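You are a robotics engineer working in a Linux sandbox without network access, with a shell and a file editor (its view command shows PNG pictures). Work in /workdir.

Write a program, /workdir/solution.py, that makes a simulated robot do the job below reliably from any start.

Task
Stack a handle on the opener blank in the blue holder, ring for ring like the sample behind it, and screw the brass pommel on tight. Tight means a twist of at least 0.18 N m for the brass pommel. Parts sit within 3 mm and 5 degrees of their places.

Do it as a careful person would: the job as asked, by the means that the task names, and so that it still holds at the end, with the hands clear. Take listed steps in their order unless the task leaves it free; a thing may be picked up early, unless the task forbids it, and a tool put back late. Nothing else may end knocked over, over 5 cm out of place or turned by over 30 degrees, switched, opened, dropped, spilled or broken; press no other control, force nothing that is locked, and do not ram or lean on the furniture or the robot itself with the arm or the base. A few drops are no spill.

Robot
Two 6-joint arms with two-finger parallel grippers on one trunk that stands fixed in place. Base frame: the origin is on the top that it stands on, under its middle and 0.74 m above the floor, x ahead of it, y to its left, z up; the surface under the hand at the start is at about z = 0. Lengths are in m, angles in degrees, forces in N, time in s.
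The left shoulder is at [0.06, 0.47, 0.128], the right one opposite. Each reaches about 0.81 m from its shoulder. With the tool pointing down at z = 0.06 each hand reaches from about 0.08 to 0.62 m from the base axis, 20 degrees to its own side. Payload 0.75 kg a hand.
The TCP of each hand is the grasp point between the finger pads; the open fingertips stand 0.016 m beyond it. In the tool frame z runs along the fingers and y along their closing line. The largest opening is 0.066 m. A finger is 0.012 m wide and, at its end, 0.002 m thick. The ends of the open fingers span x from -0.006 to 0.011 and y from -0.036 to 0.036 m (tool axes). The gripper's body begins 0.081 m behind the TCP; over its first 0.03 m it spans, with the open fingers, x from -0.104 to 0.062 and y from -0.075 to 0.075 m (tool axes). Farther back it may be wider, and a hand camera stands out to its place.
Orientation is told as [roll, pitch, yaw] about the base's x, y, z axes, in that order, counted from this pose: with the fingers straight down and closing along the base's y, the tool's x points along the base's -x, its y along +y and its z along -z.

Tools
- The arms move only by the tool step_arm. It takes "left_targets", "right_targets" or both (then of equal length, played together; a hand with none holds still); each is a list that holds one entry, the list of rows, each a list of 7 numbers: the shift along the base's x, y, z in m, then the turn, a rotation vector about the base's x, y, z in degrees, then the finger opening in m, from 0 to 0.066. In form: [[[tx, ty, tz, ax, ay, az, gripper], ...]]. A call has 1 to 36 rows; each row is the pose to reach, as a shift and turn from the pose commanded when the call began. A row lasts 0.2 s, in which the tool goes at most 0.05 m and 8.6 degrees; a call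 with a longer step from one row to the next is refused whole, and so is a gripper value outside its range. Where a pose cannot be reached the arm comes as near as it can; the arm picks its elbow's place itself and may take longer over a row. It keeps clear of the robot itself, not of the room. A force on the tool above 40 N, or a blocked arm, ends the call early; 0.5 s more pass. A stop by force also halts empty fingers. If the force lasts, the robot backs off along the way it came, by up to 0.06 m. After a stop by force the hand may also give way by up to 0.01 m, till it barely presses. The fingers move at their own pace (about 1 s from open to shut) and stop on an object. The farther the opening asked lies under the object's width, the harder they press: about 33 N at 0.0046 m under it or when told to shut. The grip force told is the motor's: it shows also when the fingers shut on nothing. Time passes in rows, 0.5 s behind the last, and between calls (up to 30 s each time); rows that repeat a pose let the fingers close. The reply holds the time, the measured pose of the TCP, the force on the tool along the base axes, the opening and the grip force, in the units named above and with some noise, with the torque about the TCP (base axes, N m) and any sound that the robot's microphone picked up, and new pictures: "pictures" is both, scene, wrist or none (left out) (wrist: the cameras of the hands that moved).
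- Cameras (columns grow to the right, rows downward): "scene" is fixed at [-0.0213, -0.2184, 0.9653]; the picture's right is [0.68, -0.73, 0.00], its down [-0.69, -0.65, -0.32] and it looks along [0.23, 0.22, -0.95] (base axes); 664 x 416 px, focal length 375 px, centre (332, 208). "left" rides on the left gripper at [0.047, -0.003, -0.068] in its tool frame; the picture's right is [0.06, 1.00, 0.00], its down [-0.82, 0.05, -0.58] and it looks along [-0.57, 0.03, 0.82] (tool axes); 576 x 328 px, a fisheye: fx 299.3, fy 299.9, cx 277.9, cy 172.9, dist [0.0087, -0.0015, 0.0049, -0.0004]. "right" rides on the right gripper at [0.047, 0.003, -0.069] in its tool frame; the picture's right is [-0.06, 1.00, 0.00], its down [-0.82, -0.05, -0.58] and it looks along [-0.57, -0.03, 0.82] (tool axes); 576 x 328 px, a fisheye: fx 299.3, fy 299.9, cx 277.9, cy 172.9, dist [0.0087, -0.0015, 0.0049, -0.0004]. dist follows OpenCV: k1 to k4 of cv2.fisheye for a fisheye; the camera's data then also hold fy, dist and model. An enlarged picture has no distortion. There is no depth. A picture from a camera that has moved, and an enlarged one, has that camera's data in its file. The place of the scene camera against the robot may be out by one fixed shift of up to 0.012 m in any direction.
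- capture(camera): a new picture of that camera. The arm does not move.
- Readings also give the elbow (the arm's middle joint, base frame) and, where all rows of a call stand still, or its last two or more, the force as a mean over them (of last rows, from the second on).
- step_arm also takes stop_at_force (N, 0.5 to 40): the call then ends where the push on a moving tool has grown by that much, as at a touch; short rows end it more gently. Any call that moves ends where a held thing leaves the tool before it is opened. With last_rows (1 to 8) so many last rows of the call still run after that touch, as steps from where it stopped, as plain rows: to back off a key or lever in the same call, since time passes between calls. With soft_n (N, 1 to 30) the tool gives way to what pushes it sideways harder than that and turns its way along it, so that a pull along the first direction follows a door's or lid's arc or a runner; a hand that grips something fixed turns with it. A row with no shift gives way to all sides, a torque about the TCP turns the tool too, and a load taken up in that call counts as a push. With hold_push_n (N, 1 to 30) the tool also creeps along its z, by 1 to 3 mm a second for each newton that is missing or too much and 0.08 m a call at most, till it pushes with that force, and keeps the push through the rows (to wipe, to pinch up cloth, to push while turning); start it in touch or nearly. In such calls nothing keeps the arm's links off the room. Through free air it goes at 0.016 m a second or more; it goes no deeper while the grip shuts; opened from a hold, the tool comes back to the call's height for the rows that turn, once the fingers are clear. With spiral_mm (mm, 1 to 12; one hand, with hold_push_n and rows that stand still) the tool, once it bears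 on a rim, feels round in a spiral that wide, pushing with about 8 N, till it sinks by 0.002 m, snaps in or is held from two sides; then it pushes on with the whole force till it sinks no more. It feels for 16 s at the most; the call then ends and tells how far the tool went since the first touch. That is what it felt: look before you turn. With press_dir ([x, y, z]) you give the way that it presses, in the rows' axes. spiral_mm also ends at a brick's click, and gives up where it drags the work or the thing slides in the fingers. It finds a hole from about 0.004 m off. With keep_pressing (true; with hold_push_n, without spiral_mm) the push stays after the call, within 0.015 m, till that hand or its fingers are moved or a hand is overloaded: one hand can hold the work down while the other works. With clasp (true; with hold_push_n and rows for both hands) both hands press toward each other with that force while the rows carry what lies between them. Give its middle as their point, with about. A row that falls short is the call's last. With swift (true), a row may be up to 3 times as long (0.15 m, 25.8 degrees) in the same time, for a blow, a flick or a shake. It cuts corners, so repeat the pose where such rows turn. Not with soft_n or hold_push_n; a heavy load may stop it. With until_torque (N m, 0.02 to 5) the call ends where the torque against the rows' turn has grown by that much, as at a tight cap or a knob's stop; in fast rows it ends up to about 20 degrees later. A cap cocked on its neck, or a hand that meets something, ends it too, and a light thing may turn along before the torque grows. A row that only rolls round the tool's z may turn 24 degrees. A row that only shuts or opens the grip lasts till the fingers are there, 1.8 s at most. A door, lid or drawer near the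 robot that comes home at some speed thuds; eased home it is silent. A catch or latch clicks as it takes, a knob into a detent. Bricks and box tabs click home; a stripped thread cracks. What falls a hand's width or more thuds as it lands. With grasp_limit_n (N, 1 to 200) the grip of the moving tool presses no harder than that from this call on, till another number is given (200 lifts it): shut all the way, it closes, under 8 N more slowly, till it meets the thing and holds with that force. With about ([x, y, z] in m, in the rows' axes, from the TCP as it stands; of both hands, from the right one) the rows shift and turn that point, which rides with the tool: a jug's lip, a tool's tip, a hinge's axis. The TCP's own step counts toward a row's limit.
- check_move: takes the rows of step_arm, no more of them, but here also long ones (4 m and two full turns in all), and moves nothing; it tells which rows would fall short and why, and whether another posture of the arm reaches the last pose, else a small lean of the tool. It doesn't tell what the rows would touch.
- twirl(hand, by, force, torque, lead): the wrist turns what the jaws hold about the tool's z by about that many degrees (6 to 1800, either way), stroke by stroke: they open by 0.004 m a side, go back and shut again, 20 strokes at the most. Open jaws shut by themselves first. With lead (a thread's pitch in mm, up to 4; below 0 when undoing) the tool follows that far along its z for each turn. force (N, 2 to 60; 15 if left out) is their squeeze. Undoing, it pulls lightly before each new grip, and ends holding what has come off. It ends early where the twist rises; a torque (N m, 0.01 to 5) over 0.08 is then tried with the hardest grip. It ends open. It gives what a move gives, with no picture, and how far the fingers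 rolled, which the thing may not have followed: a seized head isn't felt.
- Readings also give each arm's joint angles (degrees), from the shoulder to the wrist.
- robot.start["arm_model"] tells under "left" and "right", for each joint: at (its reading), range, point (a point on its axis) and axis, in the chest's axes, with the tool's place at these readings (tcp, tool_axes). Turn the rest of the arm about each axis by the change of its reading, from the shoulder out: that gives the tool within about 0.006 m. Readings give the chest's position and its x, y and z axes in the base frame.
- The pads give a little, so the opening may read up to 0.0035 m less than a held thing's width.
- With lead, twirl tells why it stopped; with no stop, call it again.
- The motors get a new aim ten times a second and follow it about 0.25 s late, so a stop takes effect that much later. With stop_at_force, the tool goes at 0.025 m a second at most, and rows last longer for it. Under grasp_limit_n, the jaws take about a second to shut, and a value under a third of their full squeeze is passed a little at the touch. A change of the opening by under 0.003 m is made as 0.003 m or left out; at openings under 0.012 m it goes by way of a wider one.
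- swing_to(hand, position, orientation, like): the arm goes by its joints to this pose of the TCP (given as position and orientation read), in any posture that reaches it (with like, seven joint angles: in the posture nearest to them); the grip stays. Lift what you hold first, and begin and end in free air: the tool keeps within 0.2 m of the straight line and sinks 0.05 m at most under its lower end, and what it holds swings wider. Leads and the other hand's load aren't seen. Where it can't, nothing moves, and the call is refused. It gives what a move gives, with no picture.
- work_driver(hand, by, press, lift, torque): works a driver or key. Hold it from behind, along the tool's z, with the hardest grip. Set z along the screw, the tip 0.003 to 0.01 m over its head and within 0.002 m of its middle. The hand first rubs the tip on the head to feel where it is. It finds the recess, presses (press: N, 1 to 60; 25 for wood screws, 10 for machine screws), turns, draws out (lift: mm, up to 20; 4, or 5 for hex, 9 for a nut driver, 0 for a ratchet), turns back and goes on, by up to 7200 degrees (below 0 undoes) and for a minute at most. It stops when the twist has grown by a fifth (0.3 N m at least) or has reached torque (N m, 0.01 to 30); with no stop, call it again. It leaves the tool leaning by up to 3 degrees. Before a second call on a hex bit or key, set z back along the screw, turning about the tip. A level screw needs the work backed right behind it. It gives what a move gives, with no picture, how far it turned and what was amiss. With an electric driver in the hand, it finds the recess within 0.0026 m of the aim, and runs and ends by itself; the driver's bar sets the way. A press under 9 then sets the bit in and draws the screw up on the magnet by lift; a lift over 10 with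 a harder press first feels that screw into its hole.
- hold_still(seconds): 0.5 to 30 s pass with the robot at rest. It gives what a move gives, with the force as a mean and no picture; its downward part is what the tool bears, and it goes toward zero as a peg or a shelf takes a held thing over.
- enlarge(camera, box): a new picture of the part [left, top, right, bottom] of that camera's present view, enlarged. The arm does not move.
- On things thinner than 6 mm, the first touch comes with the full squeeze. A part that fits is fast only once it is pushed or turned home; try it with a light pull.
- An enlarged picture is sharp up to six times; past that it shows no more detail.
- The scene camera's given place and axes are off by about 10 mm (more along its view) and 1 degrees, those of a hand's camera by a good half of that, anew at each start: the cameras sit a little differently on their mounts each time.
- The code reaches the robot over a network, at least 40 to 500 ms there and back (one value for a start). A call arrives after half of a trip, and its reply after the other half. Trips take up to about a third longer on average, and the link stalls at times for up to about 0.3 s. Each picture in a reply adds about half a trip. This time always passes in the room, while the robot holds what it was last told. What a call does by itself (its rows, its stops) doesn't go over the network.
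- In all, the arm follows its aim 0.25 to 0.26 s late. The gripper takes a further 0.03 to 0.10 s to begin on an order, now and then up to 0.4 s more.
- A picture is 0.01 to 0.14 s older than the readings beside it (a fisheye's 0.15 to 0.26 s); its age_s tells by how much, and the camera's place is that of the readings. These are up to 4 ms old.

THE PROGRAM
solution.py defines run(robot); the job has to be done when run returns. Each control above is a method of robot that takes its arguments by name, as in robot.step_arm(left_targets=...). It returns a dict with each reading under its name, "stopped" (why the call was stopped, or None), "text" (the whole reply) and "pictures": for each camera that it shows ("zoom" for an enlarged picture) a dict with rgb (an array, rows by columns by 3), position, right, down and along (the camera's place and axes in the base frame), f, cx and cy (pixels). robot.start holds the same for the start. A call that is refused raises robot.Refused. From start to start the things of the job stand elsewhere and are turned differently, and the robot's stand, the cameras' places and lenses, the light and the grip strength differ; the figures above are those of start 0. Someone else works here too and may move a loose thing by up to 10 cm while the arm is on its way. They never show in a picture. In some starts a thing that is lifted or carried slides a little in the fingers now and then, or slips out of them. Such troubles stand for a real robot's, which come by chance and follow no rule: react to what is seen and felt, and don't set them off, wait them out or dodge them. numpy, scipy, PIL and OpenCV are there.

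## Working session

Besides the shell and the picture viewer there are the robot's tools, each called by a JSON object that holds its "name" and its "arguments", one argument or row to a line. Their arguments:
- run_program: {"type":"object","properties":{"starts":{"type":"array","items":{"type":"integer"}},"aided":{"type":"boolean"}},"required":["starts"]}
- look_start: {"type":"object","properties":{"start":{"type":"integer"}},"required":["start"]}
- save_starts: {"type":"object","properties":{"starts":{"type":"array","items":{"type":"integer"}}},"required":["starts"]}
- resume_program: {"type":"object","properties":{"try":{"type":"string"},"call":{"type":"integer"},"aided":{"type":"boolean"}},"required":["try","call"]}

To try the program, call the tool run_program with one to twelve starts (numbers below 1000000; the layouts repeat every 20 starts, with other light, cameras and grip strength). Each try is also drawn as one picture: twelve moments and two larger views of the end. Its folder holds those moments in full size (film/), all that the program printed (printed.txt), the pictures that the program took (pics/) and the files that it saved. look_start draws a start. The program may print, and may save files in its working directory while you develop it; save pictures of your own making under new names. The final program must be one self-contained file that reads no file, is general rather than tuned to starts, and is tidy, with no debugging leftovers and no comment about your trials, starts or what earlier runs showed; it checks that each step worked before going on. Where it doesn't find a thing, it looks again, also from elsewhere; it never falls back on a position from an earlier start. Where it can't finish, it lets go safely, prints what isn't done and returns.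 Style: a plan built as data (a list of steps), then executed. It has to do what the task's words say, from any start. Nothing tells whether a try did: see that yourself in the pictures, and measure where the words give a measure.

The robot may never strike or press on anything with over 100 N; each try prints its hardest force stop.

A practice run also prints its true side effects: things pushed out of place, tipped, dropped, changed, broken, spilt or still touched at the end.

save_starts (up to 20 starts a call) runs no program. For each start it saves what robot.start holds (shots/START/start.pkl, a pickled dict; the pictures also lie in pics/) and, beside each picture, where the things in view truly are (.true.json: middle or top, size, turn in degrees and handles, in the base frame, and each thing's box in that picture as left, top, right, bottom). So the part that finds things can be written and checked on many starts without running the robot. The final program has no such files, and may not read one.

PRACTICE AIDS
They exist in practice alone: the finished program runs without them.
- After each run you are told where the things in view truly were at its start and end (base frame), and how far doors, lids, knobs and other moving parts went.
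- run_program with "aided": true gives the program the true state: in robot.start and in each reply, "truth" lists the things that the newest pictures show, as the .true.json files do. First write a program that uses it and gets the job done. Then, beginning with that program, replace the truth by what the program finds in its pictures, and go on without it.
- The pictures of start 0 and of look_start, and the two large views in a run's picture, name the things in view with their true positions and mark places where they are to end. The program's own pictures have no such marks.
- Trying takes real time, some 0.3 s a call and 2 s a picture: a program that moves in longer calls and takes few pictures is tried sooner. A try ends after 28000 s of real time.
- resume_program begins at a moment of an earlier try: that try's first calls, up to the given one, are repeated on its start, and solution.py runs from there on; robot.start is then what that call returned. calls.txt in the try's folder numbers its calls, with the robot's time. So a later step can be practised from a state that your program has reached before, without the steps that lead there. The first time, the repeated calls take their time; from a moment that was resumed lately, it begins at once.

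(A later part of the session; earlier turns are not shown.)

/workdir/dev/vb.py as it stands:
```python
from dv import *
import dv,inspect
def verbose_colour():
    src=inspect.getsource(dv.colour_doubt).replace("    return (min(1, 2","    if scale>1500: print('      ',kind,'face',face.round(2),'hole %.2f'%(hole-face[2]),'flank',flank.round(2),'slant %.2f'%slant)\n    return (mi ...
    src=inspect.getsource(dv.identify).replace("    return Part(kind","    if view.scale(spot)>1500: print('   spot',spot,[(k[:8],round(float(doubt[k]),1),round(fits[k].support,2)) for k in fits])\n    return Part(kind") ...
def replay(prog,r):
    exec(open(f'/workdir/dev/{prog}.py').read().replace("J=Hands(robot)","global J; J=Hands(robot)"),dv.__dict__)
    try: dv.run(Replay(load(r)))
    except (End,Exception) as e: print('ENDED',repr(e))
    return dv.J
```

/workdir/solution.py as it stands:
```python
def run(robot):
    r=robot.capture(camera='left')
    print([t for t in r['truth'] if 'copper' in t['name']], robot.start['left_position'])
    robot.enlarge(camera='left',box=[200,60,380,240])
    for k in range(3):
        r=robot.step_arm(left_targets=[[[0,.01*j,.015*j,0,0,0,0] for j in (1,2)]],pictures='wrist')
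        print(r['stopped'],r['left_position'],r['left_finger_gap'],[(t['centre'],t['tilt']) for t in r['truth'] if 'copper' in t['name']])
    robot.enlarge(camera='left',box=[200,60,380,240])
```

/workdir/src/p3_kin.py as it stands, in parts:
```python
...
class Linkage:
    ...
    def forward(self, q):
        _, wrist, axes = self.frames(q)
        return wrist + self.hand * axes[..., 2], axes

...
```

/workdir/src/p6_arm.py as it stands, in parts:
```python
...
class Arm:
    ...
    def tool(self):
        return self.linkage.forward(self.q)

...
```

```bash
cd /workdir/dev; cat > r6.py <<'E'
from vb import *
_p=Arm.play
def play(self,path,hold=0,free=True):
    q0=self.q; l0=self.lead; _p(self,path,hold,free); g=path[-1]
    if self.robot.i>int(sys.argv[3]) and self.robot.i<int(sys.argv[4]):
        print(self.robot.i,len(path),hold,'move',np.degrees(g-q0)[[0,1,2,4]].round(2),'err',np.degrees(self.q-g)[[0,1,2,4]].round(2),'lead',np.degrees(self.lead)[[0,1,2,4]].round(2),'mm',((self.tool[0]-self.linkage.forward(g)[0])*1000).round(1))
Arm.play=play
replay(sys.argv[1],sys.argv[2])
E
python3 r6.py t1 009_start7 18 66
```

```text
brass ferrule left 0.002148073196008511 [20, 26, 32, 38, 45]
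19 13 1 move [-76.58  -8.01  55.27 -68.47] err [ 0.15  0.09 -0.12  0.47] lead [-0.19 -0.69  0.48 -0.21] mm [-1.   0.7 -0.3]
21 5 1 move [  1.1    9.28   1.77 -11.19] err [0.48 0.14 0.1  0.08] lead [-0.29  0.57  0.38 -0.29] mm [ 0.2  1.3 -1.1]
22 1 0 move [-0.48  0.3   0.1  -0.72] err [0.42 0.15 0.13 0.12] lead [-0.19  0.7   0.48 -0.21] mm [-0.   1.6 -1.4]
23 1 0 move [0. 0. 0. 0.] err [-0.26  0.12  0.05 -0.1 ] lead [ 0.07  0.59  0.43 -0.11] mm [-0.8  0.  -0.6]
24 4 0 move [ 0.   -5.92 -3.32  9.24] err [-0.28 -0.03 -0.07 -0.45] lead [ 0.35 -0.68 -0.41  0.66] mm [ 0.5 -1.9  1. ]
25 10 2 move [ -1.28  20.19 -51.12  31.48] err [-0.01  0.76  0.31 -0.91] lead [-0.19  0.9  -0.48 -0.21] mm [ 0.8 -3.  -6.1]
27 3 2 move [-0.91 -1.58 -0.05  1.75] err [ 0.05  0.13 -0.42  0.3 ] lead [-0.19 -0.9  -0.48  0.21] mm [ 0.3 -0.7  1.5]
29 3 1 move [-0.04  0.14  3.43 -3.57] err [-0.01 -0.15 -0.29 -0.08] lead [-0.18  0.9   0.48 -0.21] mm [ 0.1 -1.2  2.9]
30 1 0 move [ 0.01 -0.    0.49 -0.19] err [-0.03  0.05  0.01 -0.03] lead [-0.13  0.84  0.48 -0.21] mm [-0.5 -0.2 -0.4]
31 3 1 move [ 0.03  0.32  1.38 -1.51] err [ 0.01 -0.07 -0.05 -0.04] lead [-0.03  0.97  0.53 -0.17] mm [-0.3 -0.3  0.8]
32 9 0 move [  0.35   5.35  11.77 -16.95] err [ 0.02 -0.53  0.28  0.27] lead [ 0.17  1.43  0.2  -0.48] mm [-1.9  1.9  1.6]
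33 1 0 move [0. 0. 0. 0.] err [ 0.41  0.08  0.41 -0.42] lead [-0.25  0.82 -0.21  0.21] mm [ 1.7  1.3 -2.5]
35 2 0 move [ 0.08 -7.35  5.46  1.89] err [ 0.2  -0.26 -0.03  0.01] lead [-0.14 -0.59  0.51  0.2 ] mm [0.5 0.  1.7]
black spacer left 0.0015196233921517433 [20, 26, 32, 38, 45]
36 6 1 move [ 15.12 -19.68  29.82 -11.33] err [ 0.18 -2.29  0.21  1.3 ] lead [ 0.19 -0.69  0.48 -0.21] mm [-1.9  2.5  5.9]
38 5 1 move [  0.46  10.97   1.02 -10.61] err [ 0.06  0.22 -0.23  0.44] lead [ 0.13  0.49  0.71 -0.65] mm [-0.1  0.2 -0.2]
39 1 0 move [-0.06  0.22  0.43 -1.07] err [ 0.16  0.19 -0.32  0.62] lead [-0.19  0.71  0.48 -0.21] mm [-0.1  0.1  0.1]
40 1 0 move [0. 0. 0. 0.] err [-0.2   0.12  0.1  -0.31] lead [0.01 0.58 0.38 0.1 ] mm [ 0.  -0.1 -0.6]
41 4 0 move [ 0.   -5.84 -3.28  9.12] err [ 0.37 -0.1   0.14 -0.66] lead [-0.37 -0.61 -0.62  0.87] mm [ 1.6 -0.7  0.4]
42 10 2 move [-17.12  18.42 -50.39  32.59] err [-0.06  0.91 -0.07 -0.58] lead [-0.19  0.9   0.48 -0.21] mm [ 1.3 -3.5 -4.9]
44 3 1 move [-0.09 -0.53  2.89 -2.38] err [ 0.04  0.04  0.2  -0.04] lead [-0.19  0.75  0.48 -0.21] mm [-0.2  0.6 -1.5]
45 3 1 move [-0.04  0.18  1.39 -1.78] err [ 0.05 -0.09 -0.12  0.06] lead [-0.24  0.99  0.6  -0.27] mm [ 0.  -0.2  1.3]
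46 9 0 move [  0.23   5.39  12.04 -17.27] err [-0.1  -0.65 -0.01  0.67] lead [ 0.29  1.55  0.49 -0.88] mm [-1.8  1.7  3.6]
47 1 0 move [0. 0. 0. 0.] err [ 0.24  0.08  0.37 -0.41] lead [-0.05  0.81  0.11  0.2 ] mm [ 1.4  1.1 -2.3]
49 2 0 move [ 0.01 -7.34  5.45  1.89] err [ 0.01 -0.44 -0.2   0.27] lead [-0.03 -0.41  0.68 -0.06] mm [-0.1 -0.2  3.5]
leather washer left 0.0007151070297214801 [20, 26, 32, 38, 45]
50 13 1 move [  1.95  39.86 -40.83   1.27] err [ 0.35  0.    0.87 -0.37] lead [ 0.19  1.1   0.48 -0.21] mm [ 2.   4.  -4.8]
52 3 1 move [-0.62  2.7  -0.15 -3.68] err [-0.3  -0.25  0.57 -0.69] lead [ 0.11  1.35 -1.05  0.48] mm [-3.  -0.3 -0.2]
53 1 0 move [ 0.3   0.25 -0.57  0.69] err [-0.09  0.01  0.13 -0.24] lead [ 0.19  1.1  -0.48  0.21] mm [-1.4 -0.4 -0.6]
54 1 0 move [ 0.09  0.16  0.   -0.05] err [-0.03 -0.04 -0.06 -0.19] lead [ 0.19  1.1  -0.41  0.18] mm [ 0.2 -1.   1. ]
55 1 0 move [0. 0. 0. 0.] err [ 0.07  0.07 -0.04 -0.25] lead [ 0.12  1.03 -0.37  0.43] mm [ 0.2 -0.9 -0.2]
56 4 0 move [ 0.   -2.31 -2.19  4.5 ] err [ 0.06  0.47 -0.14 -0.31] lead [ 0.06 -1.57 -0.34  0.52] mm [ 0.8 -1.1 -3.2]
57 9 2 move [ -1.65 -38.55  20.17  18.37] err [-0.03  0.78 -1.79  0.81] lead [-0.19 -0.89  0.48 -0.21] mm [ 0.3 -5.   5.3]
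59 4 1 move [-0.47 -0.42  4.75 -3.8 ] err [-0.14 -0.02  0.45 -0.32] lead [-0.19  0.73  0.48 -0.21] mm [-0.6  0.6 -2.4]
60 1 0 move [ 0.14  0.   -0.42  0.28] err [ 0.05  0.   -0.21  0.27] lead [ 0.19  0.73 -0.48  0.21] mm [0.1 0.1 1. ]
61 3 1 move [-0.05  0.23  1.77 -2.04] err [-0.07 -0.03 -0.08  0.08] lead [ 0.07  0.93  0.56 -0.29] mm [0.2 0.  0.6]
62 9 0 move [  0.45   5.38  12.14 -17.49] err [-0.11 -0.78  0.61 -0.04] lead [ 0.3   1.68 -0.13 -0.17] mm [-1.5  2.8  1.6]
63 1 0 move [0. 0. 0. 0.] err [ 0.07  0.21  0.1  -0.2 ] lead [ 0.12  0.69 -0.24  0.04] mm [-0.3 -0.1 -1.7]
65 2 0 move [ 0.02 -7.35  5.45  1.9 ] err [ 0.08 -0.5  -0.05  0.08] lead [ 0.11 -0.36  0.53  0.13] mm [0.5 0.1 3.2]
copper ring left 2.121867755194696 [20, 26, 32, 38, 45]
ENDED Setback('stopped in row 4 (left hand): the held thing left the tool; the commanded pose is now the measured one')
```

```bash
cd /workdir; ls; wc -l src/*.py; cat dev/build.sh; cat src/p0_head.py src/p1_geometry.py src/p2_view.py
```

```text
__pycache__
dev
pics
runs
shots
solution.py
src
start0
tmp
   13 src/p0_head.py
  123 src/p1_geometry.py
  152 src/p2_view.py
   59 src/p3_kin.py
  157 src/p4_things.py
   48 src/p5_find.py
  222 src/p6_arm.py
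  212 src/p7_bench.py
  221 src/p8_survey.py
  249 src/p9_hands.py
 1456 total
#!/bin/bash
# build.sh [extra files...] -> solution.py
cd /workdir; cat src/p*.py "$@" > solution.py; python3 -m py_compile solution.py && wc -l solution.py
"""Stack the opener's handle like the sample and screw the pommel on.

Lengths are in metres and, unless a name says degrees, angles in radians.
A pose is a pair of a position and a rotation matrix, in the base frame.
"""
from dataclasses import dataclass, field, replace
from itertools import product

import cv2
import numpy as np
from scipy.optimize import least_squares
from scipy.spatial.transform import Rotation


# ---------------------------------------------------------------- geometry

UP = np.array([0.0, 0.0, 1.0])
TOOL_DOWN = np.diag([-1.0, 1.0, -1.0])
ORIGIN = (np.zeros(3), np.eye(3))


def norm(v):
    return float(np.linalg.norm(v))


def unit(v):
    return v / (np.linalg.norm(v, axis=-1, keepdims=True) + 1e-12)


def turn(vector):
    return Rotation.from_rotvec(vector).as_matrix()


def turn_of(matrix):
    return Rotation.from_matrix(matrix).as_rotvec()


def attitude(yaw_deg, tilt_deg):
    """The tool pointing down, its fingers tilted toward the given heading."""
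    angles = [0, -tilt_deg, yaw_deg]
    return Rotation.from_euler("xyz", angles, degrees=True).as_matrix() @ TOOL_DOWN


def heading(v):
    return float(np.degrees(np.arctan2(v[1], v[0])))


def degrees_between(a, b):
    return float(np.degrees(np.arccos(np.clip(unit(a) @ unit(b), -1, 1))))


def swing(a, b):
    """The smallest rotation that takes direction a to direction b."""
    axis = np.cross(a, b)
    if norm(axis) < 1e-9:
        axis = np.cross(a, [0.6, 0.8, 0.0])
    return turn(unit(axis) * np.radians(degrees_between(a, b)))


def compose(a, b):
    return a[0] + a[1] @ b[0], a[1] @ b[1]


def invert(a):
    return -a[1].T @ a[0], a[1].T


def place(pose, points):
    return pose[0] + np.asarray(points) @ pose[1].T


def shifted(pose, shift):
    return pose[0] + shift, pose[1]


def nudged(pose, twist):
    return pose[0] + twist[:3], turn(twist[3:]) @ pose[1]


def difference(a, b):
    """The shift and turn that take pose b to pose a."""
    return np.r_[a[0] - b[0], turn_of(a[1] @ b[1].T)]


def standing(x, y, yaw=0.0, z=0.0):
    return np.array([x, y, z], float), turn(UP * yaw)


# An outline is a pair of arrays: points on a body's visible edges, and the
# edges' directions there. The eye is given in the body's own frame.

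def join(outlines):
    return tuple(np.vstack(part) for part in zip(*outlines))


def segment(a, b, step):
    a, b = np.array(a, float), np.array(b, float)
    count = max(1, round(norm(b - a) / step))
    along = (np.arange(count)[:, None] + 0.5) / count
    return a + (b - a) * along, np.tile(unit(b - a), (count, 1))


def box_outline(low, high, eye, step):
    corners = np.array([low, high], float)
    facing = np.array([eye < corners[0], eye > corners[1]])
    lines = []
    for axis, s, t in product(range(3), (0, 1), (0, 1)):
        i, j = (axis + 1) % 3, (axis + 2) % 3
        if facing[s, i] or facing[t, j]:
            ends = corners.copy()
            ends[:, i], ends[:, j] = corners[s, i], corners[t, j]
            lines.append(segment(*ends, step))
    return join(lines)


def turned_outline(profile, eye, step, creases=(), count=64):
    """Outline of a turned body; its profile lists (radius, height) upward."""
    profile = np.array(profile, float)
    angle = np.arange(count) * 2 * np.pi / count
    out = np.c_[np.cos(angle), np.sin(angle), np.zeros(count)]
    run = np.diff(profile, axis=0)
    normal = unit(np.c_[run[:, 1], -run[:, 0]])
    level = normal[:, 0] * profile[:-1, 0] + normal[:, 1] * (profile[:-1, 1] - eye[2])
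    facing = normal[:, :1] * (out @ eye) > level[:, None]
    lines = []
    for k in range(1, len(profile) - 1):
        seen = facing[k - 1] | facing[k] if k in creases else facing[k - 1] != facing[k]
        lines.append((profile[k, 0] * out[seen] + profile[k, 1] * UP, np.cross(UP, out[seen])))
    for k, spread in enumerate(normal[:, 0] * norm(eye[:2])):
        if abs(level[k]) < spread and norm(run[k]) > 0.7 * step:
            for side in (-1, 1):
                at = np.arctan2(eye[1], eye[0]) + side * np.arccos(level[k] / spread)
                ends = [(r * np.cos(at), r * np.sin(at), z) for r, z in profile[k:k + 2]]
                lines.append(segment(*ends, step))
    return join(lines)


# ---------------------------------------------------------------- pictures

@dataclass
class Fit:
    """A body's pose in a picture, and how well its edges bear that out."""
    pose: tuple
    information: np.ndarray
    support: float
    seen: float


class View:
    """A picture together with the lens and the place of its camera."""

    def __init__(self, picture, pose=None):
        self.image = picture["rgb"].astype(np.float32)
        self.size = np.array(self.image.shape[1::-1])
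        self.focal = np.array([picture["f"], picture.get("fy", picture["f"])], float)
        self.centre = np.array([picture["cx"], picture["cy"]], float)
        self.fisheye = picture["dist"] if picture.get("model") == "fisheye" else None
        axes = np.array([picture["right"], picture["down"], picture["along"]]).T
        told = np.array(picture["position"], float), Rotation.from_matrix(axes).as_matrix()
        self.pose = pose or told
        self.covered = np.zeros(self.image.shape[:2], np.uint8)
        self._grain = {}

    def pixels(self, points):
        """Pixels of points that are given in the camera's frame."""
        if self.fisheye is None:
            flat = points[..., :2] / np.maximum(points[..., 2:], 1e-4)
        else:
            off_axis = np.hypot(points[..., 0], points[..., 1]) + 1e-12
            angle = np.arctan2(off_axis, points[..., 2])
            bent = angle * np.polyval([*self.fisheye[::-1], 1], np.minimum(angle, 1.5) ** 2)
            flat = points[..., :2] * (bent / off_axis)[..., None]
        return flat * self.focal + self.centre

    def project(self, points):
        return self.pixels((np.asarray(points) - self.pose[0]) @ self.pose[1])

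    def scale(self, point):
        """Pixels per metre at a point."""
        return self.focal[0] / norm(point - self.pose[0])

    def sample(self, pixels, image=None, blend=cv2.INTER_LINEAR):
        image = self.image if image is None else image
        grid = np.clip(pixels, -9, 9999).astype(np.float32).reshape(-1, pixels.shape[-2], 2)
        values = cv2.remap(image, grid, None, blend, borderMode=cv2.BORDER_REPLICATE)
        return values.reshape(*pixels.shape[:-1], -1)

    def shows(self, pixels):
        inside = ((pixels > 3) & (pixels < self.size - 4)).all(-1)
        return inside & (self.sample(pixels, self.covered, cv2.INTER_NEAREST)[..., 0] == 0)

    def cover(self, points, margin):
        """Mark what the hull of these points hides."""
        hull = cv2.convexHull(np.clip(self.project(points), -9999, 9999).astype(np.int32))
        cv2.fillConvexPoly(self.covered, hull, 1)
        cv2.polylines(self.covered, [hull], True, 1, max(1, int(2 * margin)))

    def trace(self, outline, pose):
        """An outline's offsets from the body's origin, pixels and normals."""
        points, tangents = outline(place(invert(pose), self.pose[0]))
        offsets, tangents = points @ pose[1].T, tangents @ pose[1].T
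        pixels = self.project(pose[0] + offsets)
        along = unit(self.project(pose[0] + offsets + 1e-4 * tangents) - pixels)
        return offsets, pixels, np.c_[-along[:, 1], along[:, 0]]

    def edges(self, pixels, normals, reach):
        """Distance along each normal to the likeliest edge, and its strength."""
        stride = max(0.5, reach / 12)
        steps = np.arange(-reach - 3 * stride, reach + 3.1 * stride, stride)
        across = pixels[:, None] + steps[None, :, None] * normals[:, None]
        along = np.c_[normals[:, 1], -normals[:, 0]][:, None]
        strip = sum(self.sample(across + k * along, blend=cv2.INTER_CUBIC) for k in (-1, 0, 1)) / 3
        slope = np.linalg.norm(strip[:, 4:] - strip[:, :-4], axis=2) / 2
        steps, inner = steps[3:-3], slope[:, 1:-1]
        peak = (inner >= slope[:, :-2]) & (inner > slope[:, 2:])
        best = (np.sqrt(inner) * peak * np.exp(-0.8 * (steps / reach) ** 2)).argmax(1)
        row = np.arange(len(best))
        before, at, after = (slope[row, best + k] for k in range(3))
        between = 0.5 * (before - after) / np.minimum(before - 2 * at + after, -1e-6)
        found = peak[row, best] & (at > 1.5) & self.shows(pixels)
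        return (np.where(found, steps[best] + stride * between, 0),
                np.where(found, np.minimum(at / 12, 1), 0))

    def fit(self, outline, pose, spread, prior=None):
        """Pull an outline onto the picture's edges; spread bounds shift and turn."""
        prior = prior or pose
        stiffness = np.diag(1 / np.square(spread))
        scale = self.scale(pose[0])
        fine = max(2, 0.00045 * scale)
        for reach in [*np.geomspace(max(8, 0.003 * scale), fine, 6), fine]:
            offsets, pixels, normals = self.trace(outline, pose)
            distance, strength = self.edges(pixels, normals, reach)
            moved = self.project(pose[0] + offsets + 1e-5 * np.eye(3)[:, None]) - pixels
            slope = (moved * normals).sum(2).T / 1e-5
            slope = np.c_[slope, np.cross(offsets, slope)]
            twist, pull = np.zeros(6), stiffness @ difference(prior, pose)
            for _ in range(4):
                left = distance - slope @ twist
                weight = strength / (1 + (3 * left / reach) ** 2) ** 2 * min(1, 2 * fine / reach) ** 2
                information = slope.T @ (slope * weight[:, None])
                twist = np.linalg.solve(information + stiffness, slope.T @ (weight * distance) + pull)
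            pose = nudged(pose, twist)
        seen = self.shows(pixels)
        borne = np.sqrt(strength) * np.exp(-2 * ((distance - slope @ twist) / fine) ** 2)
        return Fit(pose, information, borne.sum() / max(seen.sum(), 1), seen.mean())

    def grain(self, shrink):
        """The direction of the edge at each pixel, as a doubled angle."""
        if shrink not in self._grain:
            small = cv2.resize(self.image, None, fx=1 / shrink, fy=1 / shrink, interpolation=cv2.INTER_AREA)
            self._grain[shrink] = edge_grain(small, 1.0) * (self.covered[::shrink, ::shrink, None] == 0)[
                :small.shape[0], :small.shape[1]]
        return self._grain[shrink]

    def align(self, outline, pose, within):
        """Slide an outline across the picture to where it meets most edges."""
        shrink = 2 if self.scale(pose[0]) < 6000 else 4
        _, pixels, normals = self.trace(outline, pose)
        span = int(within * self.scale(pose[0]) / shrink) + 2
        grain = self.grain(shrink)
        cells = np.round((pixels + 0.5) / shrink - 0.5).astype(int)
        keep = ((cells >= -span) & (cells < np.array(grain.shape[1::-1]) + span)).all(1)
        if keep.sum() < 8:
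            return pose, 0.0
        cells, normals = cells[keep], normals[keep]
        low, high = cells.min(0), cells.max(0) + 1
        stamp = np.zeros((*(high - low)[::-1], 2), np.float32)
        np.add.at(stamp, tuple((cells - low).T[::-1]), doubled(normals))
        grain = cv2.copyMakeBorder(grain, *[2 * span] * 4, cv2.BORDER_CONSTANT)
        grain = grain[low[1] + span:high[1] + 3 * span, low[0] + span:high[0] + 3 * span]
        score = cv2.matchTemplate(grain, stamp, cv2.TM_CCORR)
        shift = (np.array(np.unravel_index(score.argmax(), score.shape)[::-1]) - span) * shrink
        sight = unit(pose[0] - self.pose[0])
        sideways = np.linalg.svd(sight[None])[2][1:]
        slope = (self.project(pose[0] + 1e-3 * sideways) - self.project(pose[0])).T / 1e-3
        return shifted(pose, np.linalg.solve(slope, shift) @ sideways), score.max() / len(keep)


def doubled(normals):
    return np.stack([normals[..., 0] ** 2 - normals[..., 1] ** 2, 2 * normals[..., 0] * normals[..., 1]], -1)


def edge_grain(image, blur):
    smooth = cv2.GaussianBlur(image, (0, 0), blur)
    slopes = np.stack([cv2.Sobel(smooth, -1, 1, 0), cv2.Sobel(smooth, -1, 0, 1)], -1) / 8
    grain = doubled(slopes).sum(2)
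    return grain / (np.linalg.norm(grain, axis=2, keepdims=True) + 30)
```

```bash
cd /workdir; cat src/p3_kin.py src/p4_things.py
```

```text
# ---------------------------------------------------------------- the arm's linkage

JOINTS = [0, 1, 3, 4, 5, 6]
FLANGE = turn([0, -np.pi / 2, 0]) @ TOOL_DOWN


@dataclass(frozen=True)
class Linkage:
    """Closed-form kinematics of one arm. Each method takes one case or rows of them."""
    shoulder: np.ndarray
    upper: float
    fore: float
    hand: float
    bend: float
    offsets: np.ndarray

    @classmethod
    def from_model(cls, model, chest):
        points = np.array(model["point"])[JOINTS]
        upper = points[2] - points[1]
        lean = np.arctan2(upper @ np.cross(model["axis"][1], UP), upper[2])
        return cls(points[1] + chest, norm(upper), norm(points[4] - points[2]),
                   norm(model["tcp"] - points[4]), lean - np.radians(model["at"][1]), np.zeros(6))

    def frames(self, q):
        """The elbow, the wrist and the tool's attitude."""
        q = q + self.offsets
        lean, pitch = q[..., 1:2] + self.bend, q[..., 1:2] + q[..., 2:3] - np.pi / 2
        out = np.stack([np.cos(q[..., 0]), np.sin(q[..., 0]), 0 * q[..., 0]], -1)
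        elbow = self.shoulder + self.upper * (np.sin(lean) * out + np.cos(lean) * UP)
        wrist = elbow + self.fore * (np.cos(pitch) * out - np.sin(pitch) * UP)
        forearm = Rotation.from_euler("ZY", np.concatenate([q[..., :1], pitch], -1))
        return elbow, wrist, (forearm * Rotation.from_euler("XYX", q[..., 3:])).as_matrix() @ FLANGE

    def forward(self, q):
        _, wrist, axes = self.frames(q)
        return wrist + self.hand * axes[..., 2], axes

    def inverse(self, pose):
        """Joint angles for a pose; out of reach, the elbow is straight."""
        position, axes = pose
        wrist = position - self.hand * axes[..., 2] - self.shoulder
        out, up = np.hypot(wrist[..., 0], wrist[..., 1]), wrist[..., 2]
        span = np.hypot(out, up)
        spread = (self.upper ** 2 + span ** 2 - self.fore ** 2) / (2 * self.upper * span)
        lean = np.arctan2(out, up) - np.arccos(np.clip(spread, -1, 1))
        pitch = np.arctan2(self.upper * np.cos(lean) - up, out - self.upper * np.sin(lean))
        base, lift = np.arctan2(wrist[..., 1], wrist[..., 0]), lean - self.bend
        forearm = Rotation.from_euler("ZY", np.stack([base, pitch], -1))
        hand = (forearm.inv() * Rotation.from_matrix(axes @ FLANGE.T)).as_euler("XYX")
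        return np.concatenate([np.stack([base, lift, pitch + np.pi / 2 - lift], -1), hand], -1) - self.offsets

    def jacobian(self, q, point):
        """How a point of the tool shifts and turns with each joint."""
        positions, axes = self.forward(q + 1e-6 * np.eye(7, 6, -1))
        positions = positions + axes @ point
        return np.c_[positions[1:] - positions[0], turn_of(axes[1:] @ axes[0].T)].T / 1e-6


# ---------------------------------------------------------------- what the things look like

RADIUS = 0.013
POMMEL, SLEEVE = "brass pommel", "maple sleeve"
HEIGHT = {
    "brass ferrule": 0.011, "black spacer": 0.005, "white spacer": 0.005, "red spacer": 0.005,
    "blue spacer": 0.005, "green spacer": 0.005, "yellow spacer": 0.005, "copper ring": 0.005,
    "leather washer": 0.009, SLEEVE: 0.020, POMMEL: 0.018,
}
RINGS = [kind for kind in HEIGHT if kind != POMMEL]

BOARD_HALF, BOARD_TOP, PEDESTAL_TOP = 0.087, 0.009, 0.017
PEGS = np.array([(x, y, PEDESTAL_TOP) for x, y in product((-0.058, 0, 0.058), repeat=2)])
SHOULDER_TOP, ROD_TOP = 0.076, 0.1915

# A tone is a hue in degrees, a saturation and a log brightness against the table's.
# Each surface has a range of each: glare makes it paler and brighter.
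ANY_HUE = (-60, 300)
SURFACES = {
    "table": ((80, 150), (0.11, 0.3), (-0.4, 0.25)),
    "wood": ((27, 37), (0.2, 0.45), (0.4, 0.8)),
    "holder": ((203, 213), (0.35, 0.65), (-0.3, 0.4)),
    "brass": ((35, 42), (0.5, 0.95), (0.1, 0.65)),
    "pale": (ANY_HUE, (0, 0.13), (0.05, 1)),
    "grey": (ANY_HUE, (0, 0.1), (-0.8, -0.1)),
    "dark": (ANY_HUE, (0, 0.3), (-3, -1.05)),
}
FACES = {
    "brass ferrule": ((35, 40), (0.1, 0.92), (0.33, 0.8)),
    "black spacer": (ANY_HUE, (0, 0.25), (-1.1, -0.15)),
    "white spacer": (ANY_HUE, (0, 0.12), (0.58, 0.9)),
    "red spacer": ((3, 10), (0.42, 0.95), (0.48, 0.8)),
    "blue spacer": ((211, 218), (0.35, 0.85), (0.35, 0.62)),
    "green spacer": ((112, 130), (0.24, 0.6), (0.28, 0.5)),
    "yellow spacer": ((38, 42), (0.45, 0.8), (0.62, 0.9)),
    "copper ring": ((19, 25), (0.12, 0.85), (0.4, 0.86)),
    "leather washer": ((19, 24), (0.5, 0.76), (-0.1, 0.3)),
    SLEEVE: ((30, 35), (0.2, 0.4), (0.52, 0.8)),
    POMMEL: ((35, 40), (0.52, 0.85), (0.28, 0.65)),
}
FLANKS = {
    "brass ferrule": ((34, 40), (0.8, 0.95), (0.2, 0.6)),
    "black spacer": ((25, 40), (0.1, 0.62), (-1.3, -0.6)),
    "white spacer": ((25, 40), (0.05, 0.32), (0.15, 0.7)),
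    "red spacer": ((6, 13), (0.75, 0.95), (-0.35, 0.5)),
    "blue spacer": ((212, 227), (0.3, 0.85), (-0.6, 0.35)),
    "green spacer": ((82, 120), (0.48, 0.72), (-0.8, 0.2)),
    "yellow spacer": ((38, 42), (0.62, 0.84), (0.35, 0.75)),
    "copper ring": ((21, 27), (0.62, 0.86), (0.2, 0.62)),
    "leather washer": ((21, 26), (0.64, 0.84), (-0.95, -0.05)),
    SLEEVE: ((32, 38), (0.42, 0.7), (-0.45, 0.6)),
    POMMEL: ((35, 48), (0.7, 0.95), (-0.5, 0.55)),
}


def tone_of(rgb, level):
    hsv = cv2.cvtColor(np.float32(rgb).reshape(-1, 1, 3) + 4, cv2.COLOR_RGB2HSV).reshape(np.shape(rgb))
    return np.stack([(hsv[..., 0] + 60) % 360 - 60, hsv[..., 1], np.log(hsv[..., 2].clip(1)) - level], -1)


def outside(values, low, high):
    return np.abs(values - np.clip(values, low, high))


def misfit(tones, ranges):
    """How far these tones lie outside a surface's ranges; the hue of a pale tone says little."""
    hue, saturation, brightness = (outside(tones[..., k], *ranges[k]) for k in range(3))
    hue = np.radians(np.minimum(hue, 70)) * tones[..., 1]
    return (hue / 0.03) ** 2 + (saturation / 0.05) ** 2 + (brightness / 0.1) ** 2


def table_level(view):
    """Log brightness of the table top in a wide picture."""
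    tones = tone_of(view.image[::3, ::3], 0)
    green = (np.abs(tones[..., 0] - 130) < 50) & (tones[..., 1] > 0.08)
    return float(np.median(tones[green if green.any() else ~green][:, 2]))


def part_outline(kind):
    half, rim = HEIGHT[kind] / 2, RADIUS - 0.00004
    if kind == POMMEL:
        dome = [(0.0128 * np.cos(a), half - 0.008 + 0.008 * np.sin(a)) for a in np.radians(range(0, 91, 15))]
        profile, creases = [(0, -half), (0.0128, -half), *dome], ()
    else:
        upper = [(rim, half - 0.0005), (rim - 0.0005, half), (0.0043, half), (0.0033, half - 0.001)]
        profile = [(0.0033, 0), *[(r, -z) for r, z in upper[::-1]], *upper, (0.0033, 0)]
        creases = (2, 3, 4, 5, 6, 7)

    def outline(eye):
        points, tangents = turned_outline(profile, eye, 0.001, creases)
        keep = (np.hypot(*points.T[:2]) > 0.006) | (points[:, 2] * np.sign(eye[2]) > 0)
        return points[keep], tangents[keep]
    return outline


def tip_outline(bare):
    """The rod's threaded end, of which this length stands out of the stack."""
    profile = [(0, -0.03), (0.00285, -0.03), (0.00285, -0.0106), (0.003, -0.0104), (0.003, -0.0015), (0.002, 0), (0, 0)]

    def outline(eye):
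        points, tangents = turned_outline(profile, eye, 0.0005, creases=(2, 5), count=40)
        keep = points[:, 2] > -min(0.022, bare - 0.001)
        return points[keep], tangents[keep]
    return outline


def board_outline(eye):
    return box_outline((-BOARD_HALF, -BOARD_HALF, 0), (BOARD_HALF, BOARD_HALF, BOARD_TOP), eye, 0.003)


def holder_outline(eye):
    return join([box_outline((-0.03, -0.05, 0), (0.03, 0.05, 0.008), eye, 0.002),
                 box_outline((-0.015, -0.031, 0.008), (0.015, 0.031, 0.03), eye, 0.002)])


def sample_outline(eye):
    label = [(-0.0356, -0.05, 0.003), (-0.0356, 0.05, 0.003), (-0.0284, 0.05, 0.03), (-0.0284, -0.05, 0.03)]
    return join([*(segment(label[k - 1], label[k], 0.003) for k in range(4)),
                 box_outline((0.0305, -0.04, 0.008), (0.0335, 0.04, 0.223), eye, 0.004),
                 turned_outline([(0, SHOULDER_TOP), (RADIUS, SHOULDER_TOP), (RADIUS, 0.19)], eye, 0.002)])


def lattice(xs, ys, zs):
    return np.array(list(product(xs, ys, zs)), float)


def rim(half_x, half_y, z):
    steps = (-0.8, -0.4, 0, 0.4, 0.8)
    return np.vstack([lattice((-half_x, half_x), np.multiply(steps, half_y), [z]),
                      lattice(np.multiply(steps, half_x), (-half_y, half_y), [z])])


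@dataclass(frozen=True)
class Fixture:
    """A large thing: its edges, and groups of points with the surfaces that may show there."""
    name: str
    outline: object
    symmetry_deg: int
    pattern: tuple
    least_score: float


BOARD = Fixture("board", board_outline, 90, (
    (rim(0.08, 0.08, BOARD_TOP), ("wood",)),
    (lattice((-0.029, 0.029), (-0.029, 0.029), [BOARD_TOP]), ("wood",)),
    (rim(0.098, 0.098, BOARD_TOP), ("table", "holder", "pale"))), 0.42)
HOLDER = Fixture("holder", holder_outline, 180, (
    (rim(0.024, 0.044, 0.008), ("holder",)),
    (rim(0.039, 0.059, 0.008), ("table", "wood", "pale"))), 0.45)
SAMPLE = Fixture("sample", sample_outline, 360, (
    (lattice([-0.032], (-0.044, -0.038, 0.038, 0.044), [0.016]), ("pale",)),
    (lattice((-0.005, 0.008), (-0.042, -0.036, 0.036, 0.042), [0.008]), ("dark",)),
    (lattice([0.03], (-0.032, -0.024, 0.024, 0.032), (0.1, 0.15, 0.21)), ("pale", "grey")),
    (lattice([0.03], (-0.05, 0.05), (0.1, 0.15, 0.21)), ("table", "wood", "dark")),
    (lattice((-0.005, 0.005), (-0.005, 0.005), [0.19]), ("brass", "wood"))), 0.3)
```

```bash
cd /workdir; cat src/p5_find.py src/p6_arm.py
```

```text
# ---------------------------------------------------------------- finding things in a picture

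WORK_AREA = np.array([(-0.25, -0.6), (0.75, 0.6)])


class Grid:
    """A grid on the table onto which pictures are laid out flat."""

    def __init__(self, area, cell):
        self.low, self.cell = area[0], cell
        self.xs, self.ys = (np.arange(low, high, cell) for low, high in area.T)

    def pixels(self, view, z):
        x, y = np.meshgrid(self.xs, self.ys, indexing="ij")
        return view.project(np.stack([x, y, np.full_like(x, z)], -1))

    def point(self, index, z):
        return np.r_[self.low + self.cell * np.array(index), z]


def find_fixture(view, level, fixture, count=1):
    """Poses of up to count such fixtures that the picture shows, best first."""
    grid, border = Grid(WORK_AREA, 0.004), 36
    tones = tone_of(view.image, level)
    surfaces = np.argmin([misfit(tones, ranges) for ranges in SURFACES.values()], axis=0)
    layers = {}
    for points, names in fixture.pattern:
        wanted = np.isin(surfaces, [list(SURFACES).index(name) for name in names]).astype(np.float32)
        for z in np.unique(points[:, 2]):
            pixels = grid.pixels(view, z)
            layer = view.sample(pixels, wanted)[..., 0] * view.shows(pixels)
            layers[names, z] = np.pad(cv2.GaussianBlur(layer, (0, 0), 0.8), border)
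    yaws = np.radians(np.arange(0, fixture.symmetry_deg, 6 if fixture.symmetry_deg < 360 else 10))
    rows, columns = len(grid.xs), len(grid.ys)
    scores = np.ones((len(yaws), rows, columns), np.float32)
    for score, yaw in zip(scores, yaws):
        for points, names in fixture.pattern:
            cells = np.round(points @ turn(UP * yaw).T / grid.cell).astype(int) + border
            score *= sum(layers[names, z][i:i + rows, j:j + columns]
                         for (i, j, _), z in zip(cells, points[:, 2])) / len(points)
    found = []
    while len(found) < count and scores.max() > fixture.least_score:
        k, i, j = np.unravel_index(scores.argmax(), scores.shape)
        found.append(standing(*grid.point((i, j), 0)[:2], yaws[k]))
        scores[:, max(0, i - 30):i + 30, max(0, j - 30):j + 30] = 0
    return found


# ---------------------------------------------------------------- the arm

class Setback(Exception):
    """A step went wrong in a way that another attempt may mend."""


WIDE_OPEN = 0.066
FINGERTIP = 0.0158
COMFORT = np.radians([(-165, 165), (-95, 64), (27, 168), (-150, 150), (10, 121), (-165, 165)])


def finger_section(back):
    """A finger's extent this far behind its tip: least x, most x and thickness."""
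    return -0.0016 - 0.113 * back, 0.0092 + 0.197 * back, 0.002 + 0.42 * back


def finger_points(gap, side):
    points = []
    for back in (0, 0.006, 0.014, 0.024, 0.036, 0.05, 0.066):
        low, high, thick = finger_section(back)
        points.append(lattice(np.linspace(low, high, 3), side * (gap / 2 + np.array([0, thick])), [FINGERTIP - back]))
    return np.vstack(points)


def finger_outline(gap):
    lines = []
    for side in (-1, 1):
        near, far = (np.array([x, side * gap / 2, FINGERTIP]) for x in finger_section(0)[1::-1])
        lines += [segment(near, near + [0.0059, side * 0.0133, -0.03], 0.0015), segment(near, far, 0.001),
                  segment(far, far + [-0.0034, 0, -0.03], 0.0015)]
    return lambda eye: join(lines)


# Balls (x, y, z, radius) in the tool's frame round the rail, the cameras and the wrist.
GRIPPER_BALLS = np.array(
    [(x, y, -0.1, 0.024) for x in (-0.012, 0.012) for y in np.linspace(-0.056, 0.056, 5)]
    + [(0.048, 0, -0.078, 0.018), (0.045, 0, -0.1, 0.02), (-0.05, 0, -0.108, 0.03), (-0.08, 0, -0.108, 0.03),
       (-0.095, 0, -0.135, 0.032), (-0.05, 0, -0.15, 0.032)]
    + [(0, 0, z, 0.043) for z in (-0.14, -0.17, -0.2)])


class Arm:
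    """One arm with its camera. It learns how far it truly stands from its readings."""

    # Joint offsets, shoulder shift, link lengths, and the camera's shift and turn.
    ERROR_SPREAD = np.r_[np.radians([1.5] * 6), [0.003] * 3, [0.002] * 2, [0.0005] * 3, np.radians([0.3] * 3)]

    def __init__(self, robot, side):
        self.robot, self.side = robot, side
        model = robot.start["arm_model"][side]
        self.told = self.linkage = Linkage.from_model(model, np.array(robot.start["chest position"]))
        axes, points = np.array(model["axis"])[JOINTS], np.array(model["point"])[JOINTS]
        self.senses = np.sign([axes[0, 2], 1, 1, axes[3] @ (points[4] - points[2]), 1, axes[5] @ model["tool_axes"][2]])
        self.lead = np.zeros(6)
        self.opening = WIDE_OPEN
        self.load = None
        self.read(robot.start)
        self.lens = View(robot.start["pictures"][side])
        self.level = table_level(self.lens)
        self.mount = self.seat = compose(invert(self.told.forward(self.q)), self.lens.pose)
        self.home = self.told.inverse((self.told.shoulder + [0.22, 0, 0.18], TOOL_DOWN))

    def read(self, reply):
        q = np.radians(reply[f"{self.side}_joint angles"])[JOINTS] * self.senses
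        rest = reply[f"{self.side}_position"] - self.told.forward(q)[0]
        self.q = q + np.linalg.pinv(self.told.jacobian(q, ORIGIN[0])[:3]) @ rest
        self.gap = reply[f"{self.side}_finger_gap"]

    def with_errors(self, errors):
        told = self.told
        return (replace(told, offsets=errors[:6], shoulder=told.shoulder + errors[6:9],
                        upper=told.upper + errors[9], fore=told.fore + errors[10]),
                nudged(self.seat, errors[11:]))

    def seat_camera(self, view):
        """Find the camera's true place on the gripper from the open fingers in its picture."""
        view.pose, fingers = self.mount, finger_outline(self.gap)
        starts = [view.align(fingers, shifted(ORIGIN, depth * self.mount[1][:, 2]), 0.018)[0]
                  for depth in np.arange(-0.016, 0.017, 0.004)]
        best = max((view.fit(fingers, pose, [0.01] * 3 + [0.005] * 3) for pose in starts), key=lambda fit: fit.support)
        if best.support < 0.5:
            return False
        self.mount = self.seat = compose(invert(best.pose), self.mount)
        return True

    @property
    def tool(self):
        return self.linkage.forward(self.q)

    @property
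    def camera(self):
        return compose(self.tool, self.mount)

    def bearing(self, point):
        return heading(point - self.linkage.shoulder)

    @staticmethod
    def can_take(q):
        return ((q > COMFORT[:, 0]) & (q < COMFORT[:, 1])).all(-1)

    def body(self, q, gap, load=None):
        """Balls that make up the arm at these joint angles: their centres and radii."""
        fingers = np.vstack([finger_points(gap, side) for side in (-1, 1)])
        balls = np.vstack([np.c_[fingers, np.zeros(len(fingers))], GRIPPER_BALLS,
                           *([] if load is None else [np.r_[load.pose[0], 0.016]])])
        elbow, wrist, axes = self.linkage.frames(np.atleast_2d(q))
        hand = wrist[:, None] + (balls[:, :3] + self.linkage.hand * UP) @ axes.transpose(0, 2, 1)
        links = elbow[:, None] + np.linspace(0, 0.8, 5)[:, None] * (wrist - elbow)[:, None]
        return np.concatenate([hand, links], 1), np.r_[balls[:, 3], [0.05] * 5]

    def look(self, point, half_width):
        """An enlarged picture round a point, this many camera pixels to each side."""
        self.lens.pose = self.camera
        centre = np.clip(self.lens.project(point), half_width, self.lens.size - half_width)
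        box = [int(edge) for edge in (*(centre - half_width), *(centre + half_width))]
        return self.view(self.robot.enlarge(camera=self.side, box=box)["pictures"]["zoom"])

    def view(self, picture):
        view = View(picture, self.camera)
        for side in (-1, 1):
            view.cover(place(self.tool, finger_points(self.gap, side)[:36]), 0)
        return view

    def slack(self, q):
        """How far each joint's friction lets it trail its aim."""
        reach = norm((self.told.frames(q)[1] - self.told.shoulder)[:2])
        return np.radians([0.19, 0.5 + 1.25 * reach, 0.48, 0.14, 0.21, 0.14])

    def play(self, path, hold=0, free=True):
        """Go through these joint angles, a row each, aiming past them by the friction's slack.

        In free air the joints end up trailing their aim by just that slack; in touch, by more.
        """
        path = [*path, *[path[-1]] * hold]
        while path:
            aim = self.told.forward(self.q + self.lead)
            q, lead, rows = self.q, self.lead, [np.zeros(6)]
            while path and len(rows) < 32 and norm(rows[-1][3:]) < 2.5:
                slack, target = self.slack(path[0]), path.pop(0)
                q, lead = target, np.clip(lead + (target - q) * slack / np.radians(0.05), -slack, slack)
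                row = difference(self.told.forward(q + lead), aim)
                step = row - rows[-1]
                pieces = int(max(norm(step[:3]) / 0.048, norm(step[3:]) / np.radians(8.3))) + 1
                rows += list(np.linspace(rows[-1], row, pieces + 1)[1:])
            targets = [[*map(float, row[:3]), *map(float, np.degrees(row[3:])), self.opening] for row in rows[1:]]
            before = self.q
            self.take(self.robot.step_arm(**{f"{self.side}_targets": [targets]}))
            sliding = (np.abs(self.q - before) > np.radians(0.12)) & (np.abs(lead) > 0.99 * slack)
            self.lead = q + lead - self.q
            if free:
                self.lead = np.where(sliding, lead, self.lead.clip(-slack, slack))

    def take(self, reply):
        self.read(reply)
        if reply["stopped"]:
            self.lead = np.zeros(6)
            raise Setback(reply["stopped"])

    def straight(self, start, goal, step):
        """Joint angles along a straight way between two poses, without the first."""
        way = difference(goal, start)
        count = int(max(norm(way[:3]) / step, norm(way[3:]) / 0.1)) + 1
        return np.array([self.linkage.inverse(nudged(start, way * k / count)) for k in range(1, count + 1)])

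    def slide(self, *goals, step=0.012, hold=0, free=False):
        ways = [self.straight(start, goal, step) for start, goal in zip([self.tool, *goals], goals)]
        self.play(np.vstack(ways), hold, free)

    def steer(self, goal, point):
        """A short step that puts a point of the tool right; it spares the stiff shoulder a small turn."""
        change = self.linkage.inverse(goal) - self.q
        if abs(change[1]) < np.radians(0.8 if change[1] * self.lead[1] <= 0 else 0.15):
            weight = np.array([1, 1, 0.5, 0.04, 0.04, 0.04])
            slope = self.linkage.jacobian(self.q, point) * weight[:, None] * [1, 0, 1, 1, 1, 1]
            wanted = np.r_[place(goal, point) - place(self.tool, point), turn_of(goal[1] @ self.tool[1].T)]
            change = np.linalg.lstsq(slope, wanted * weight, rcond=None)[0]
        self.play([self.q + change])

    def miss(self, goal, point):
        return place(self.tool, point) - place(goal, point)

    def settle(self, goal, point, sideways, upward):
        """Steer until a point of the tool is this near its goal; tell whether it is."""
        last = 0.01
        for attempt in range(6):
            miss, lenience = self.miss(goal, point), 1 + 0.15 * attempt
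            if norm(miss[:2]) < sideways * lenience and abs(miss[2]) < upward * lenience:
                return True
            if attempt == 5 or miss[2] > max(0.0025, 0.8 * last):
                return False
            last = abs(miss[2])
            self.steer(goal, point)

    def jaws(self, opening):
        self.opening = opening
        self.play([self.q], free=False)

    def rows_along(self, corners):
        """Joint angles a row apart along a way with corners, easing off at both ends."""
        dense = np.vstack([np.linspace(a, b, 30, endpoint=False) for a, b in zip(corners, corners[1:])] + [corners[-1]])
        positions, axes = self.linkage.forward(dense)
        turns = np.linalg.norm(turn_of(axes[1:] @ axes[:-1].transpose(0, 2, 1)), axis=1)
        shifts = np.linalg.norm(np.diff(positions, axis=0), axis=1)
        effort = np.max([shifts / 0.04, turns / 0.125, np.abs(np.diff(dense, axis=0)).max(1) / 0.15], axis=0)
        clock = np.r_[0, np.cumsum(effort + 1e-9)]
        paces = np.r_[0.5, np.ones(max(0, int(np.ceil(clock[-1] - 1.3)))), 0.55, 0.25]
        times = np.cumsum(paces) / paces.sum() * clock[-1]
        return np.stack([np.interp(times, clock, joint) for joint in dense.T], 1)

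    def lifted(self, q, height):
        """The nearest joint angles with the tool at least this high."""
        position, axes = self.linkage.forward(q)
        if position[2] >= height:
            return q
        inward = unit((self.linkage.shoulder - position) * [1, 1, 0])
        for back in np.arange(0, 0.15, 0.015):
            raised = self.linkage.inverse((np.r_[position[:2], height] + back * inward, axes))
            if raised[2] > COMFORT[2, 0]:
                break
        return raised if self.can_take(raised) else q
```

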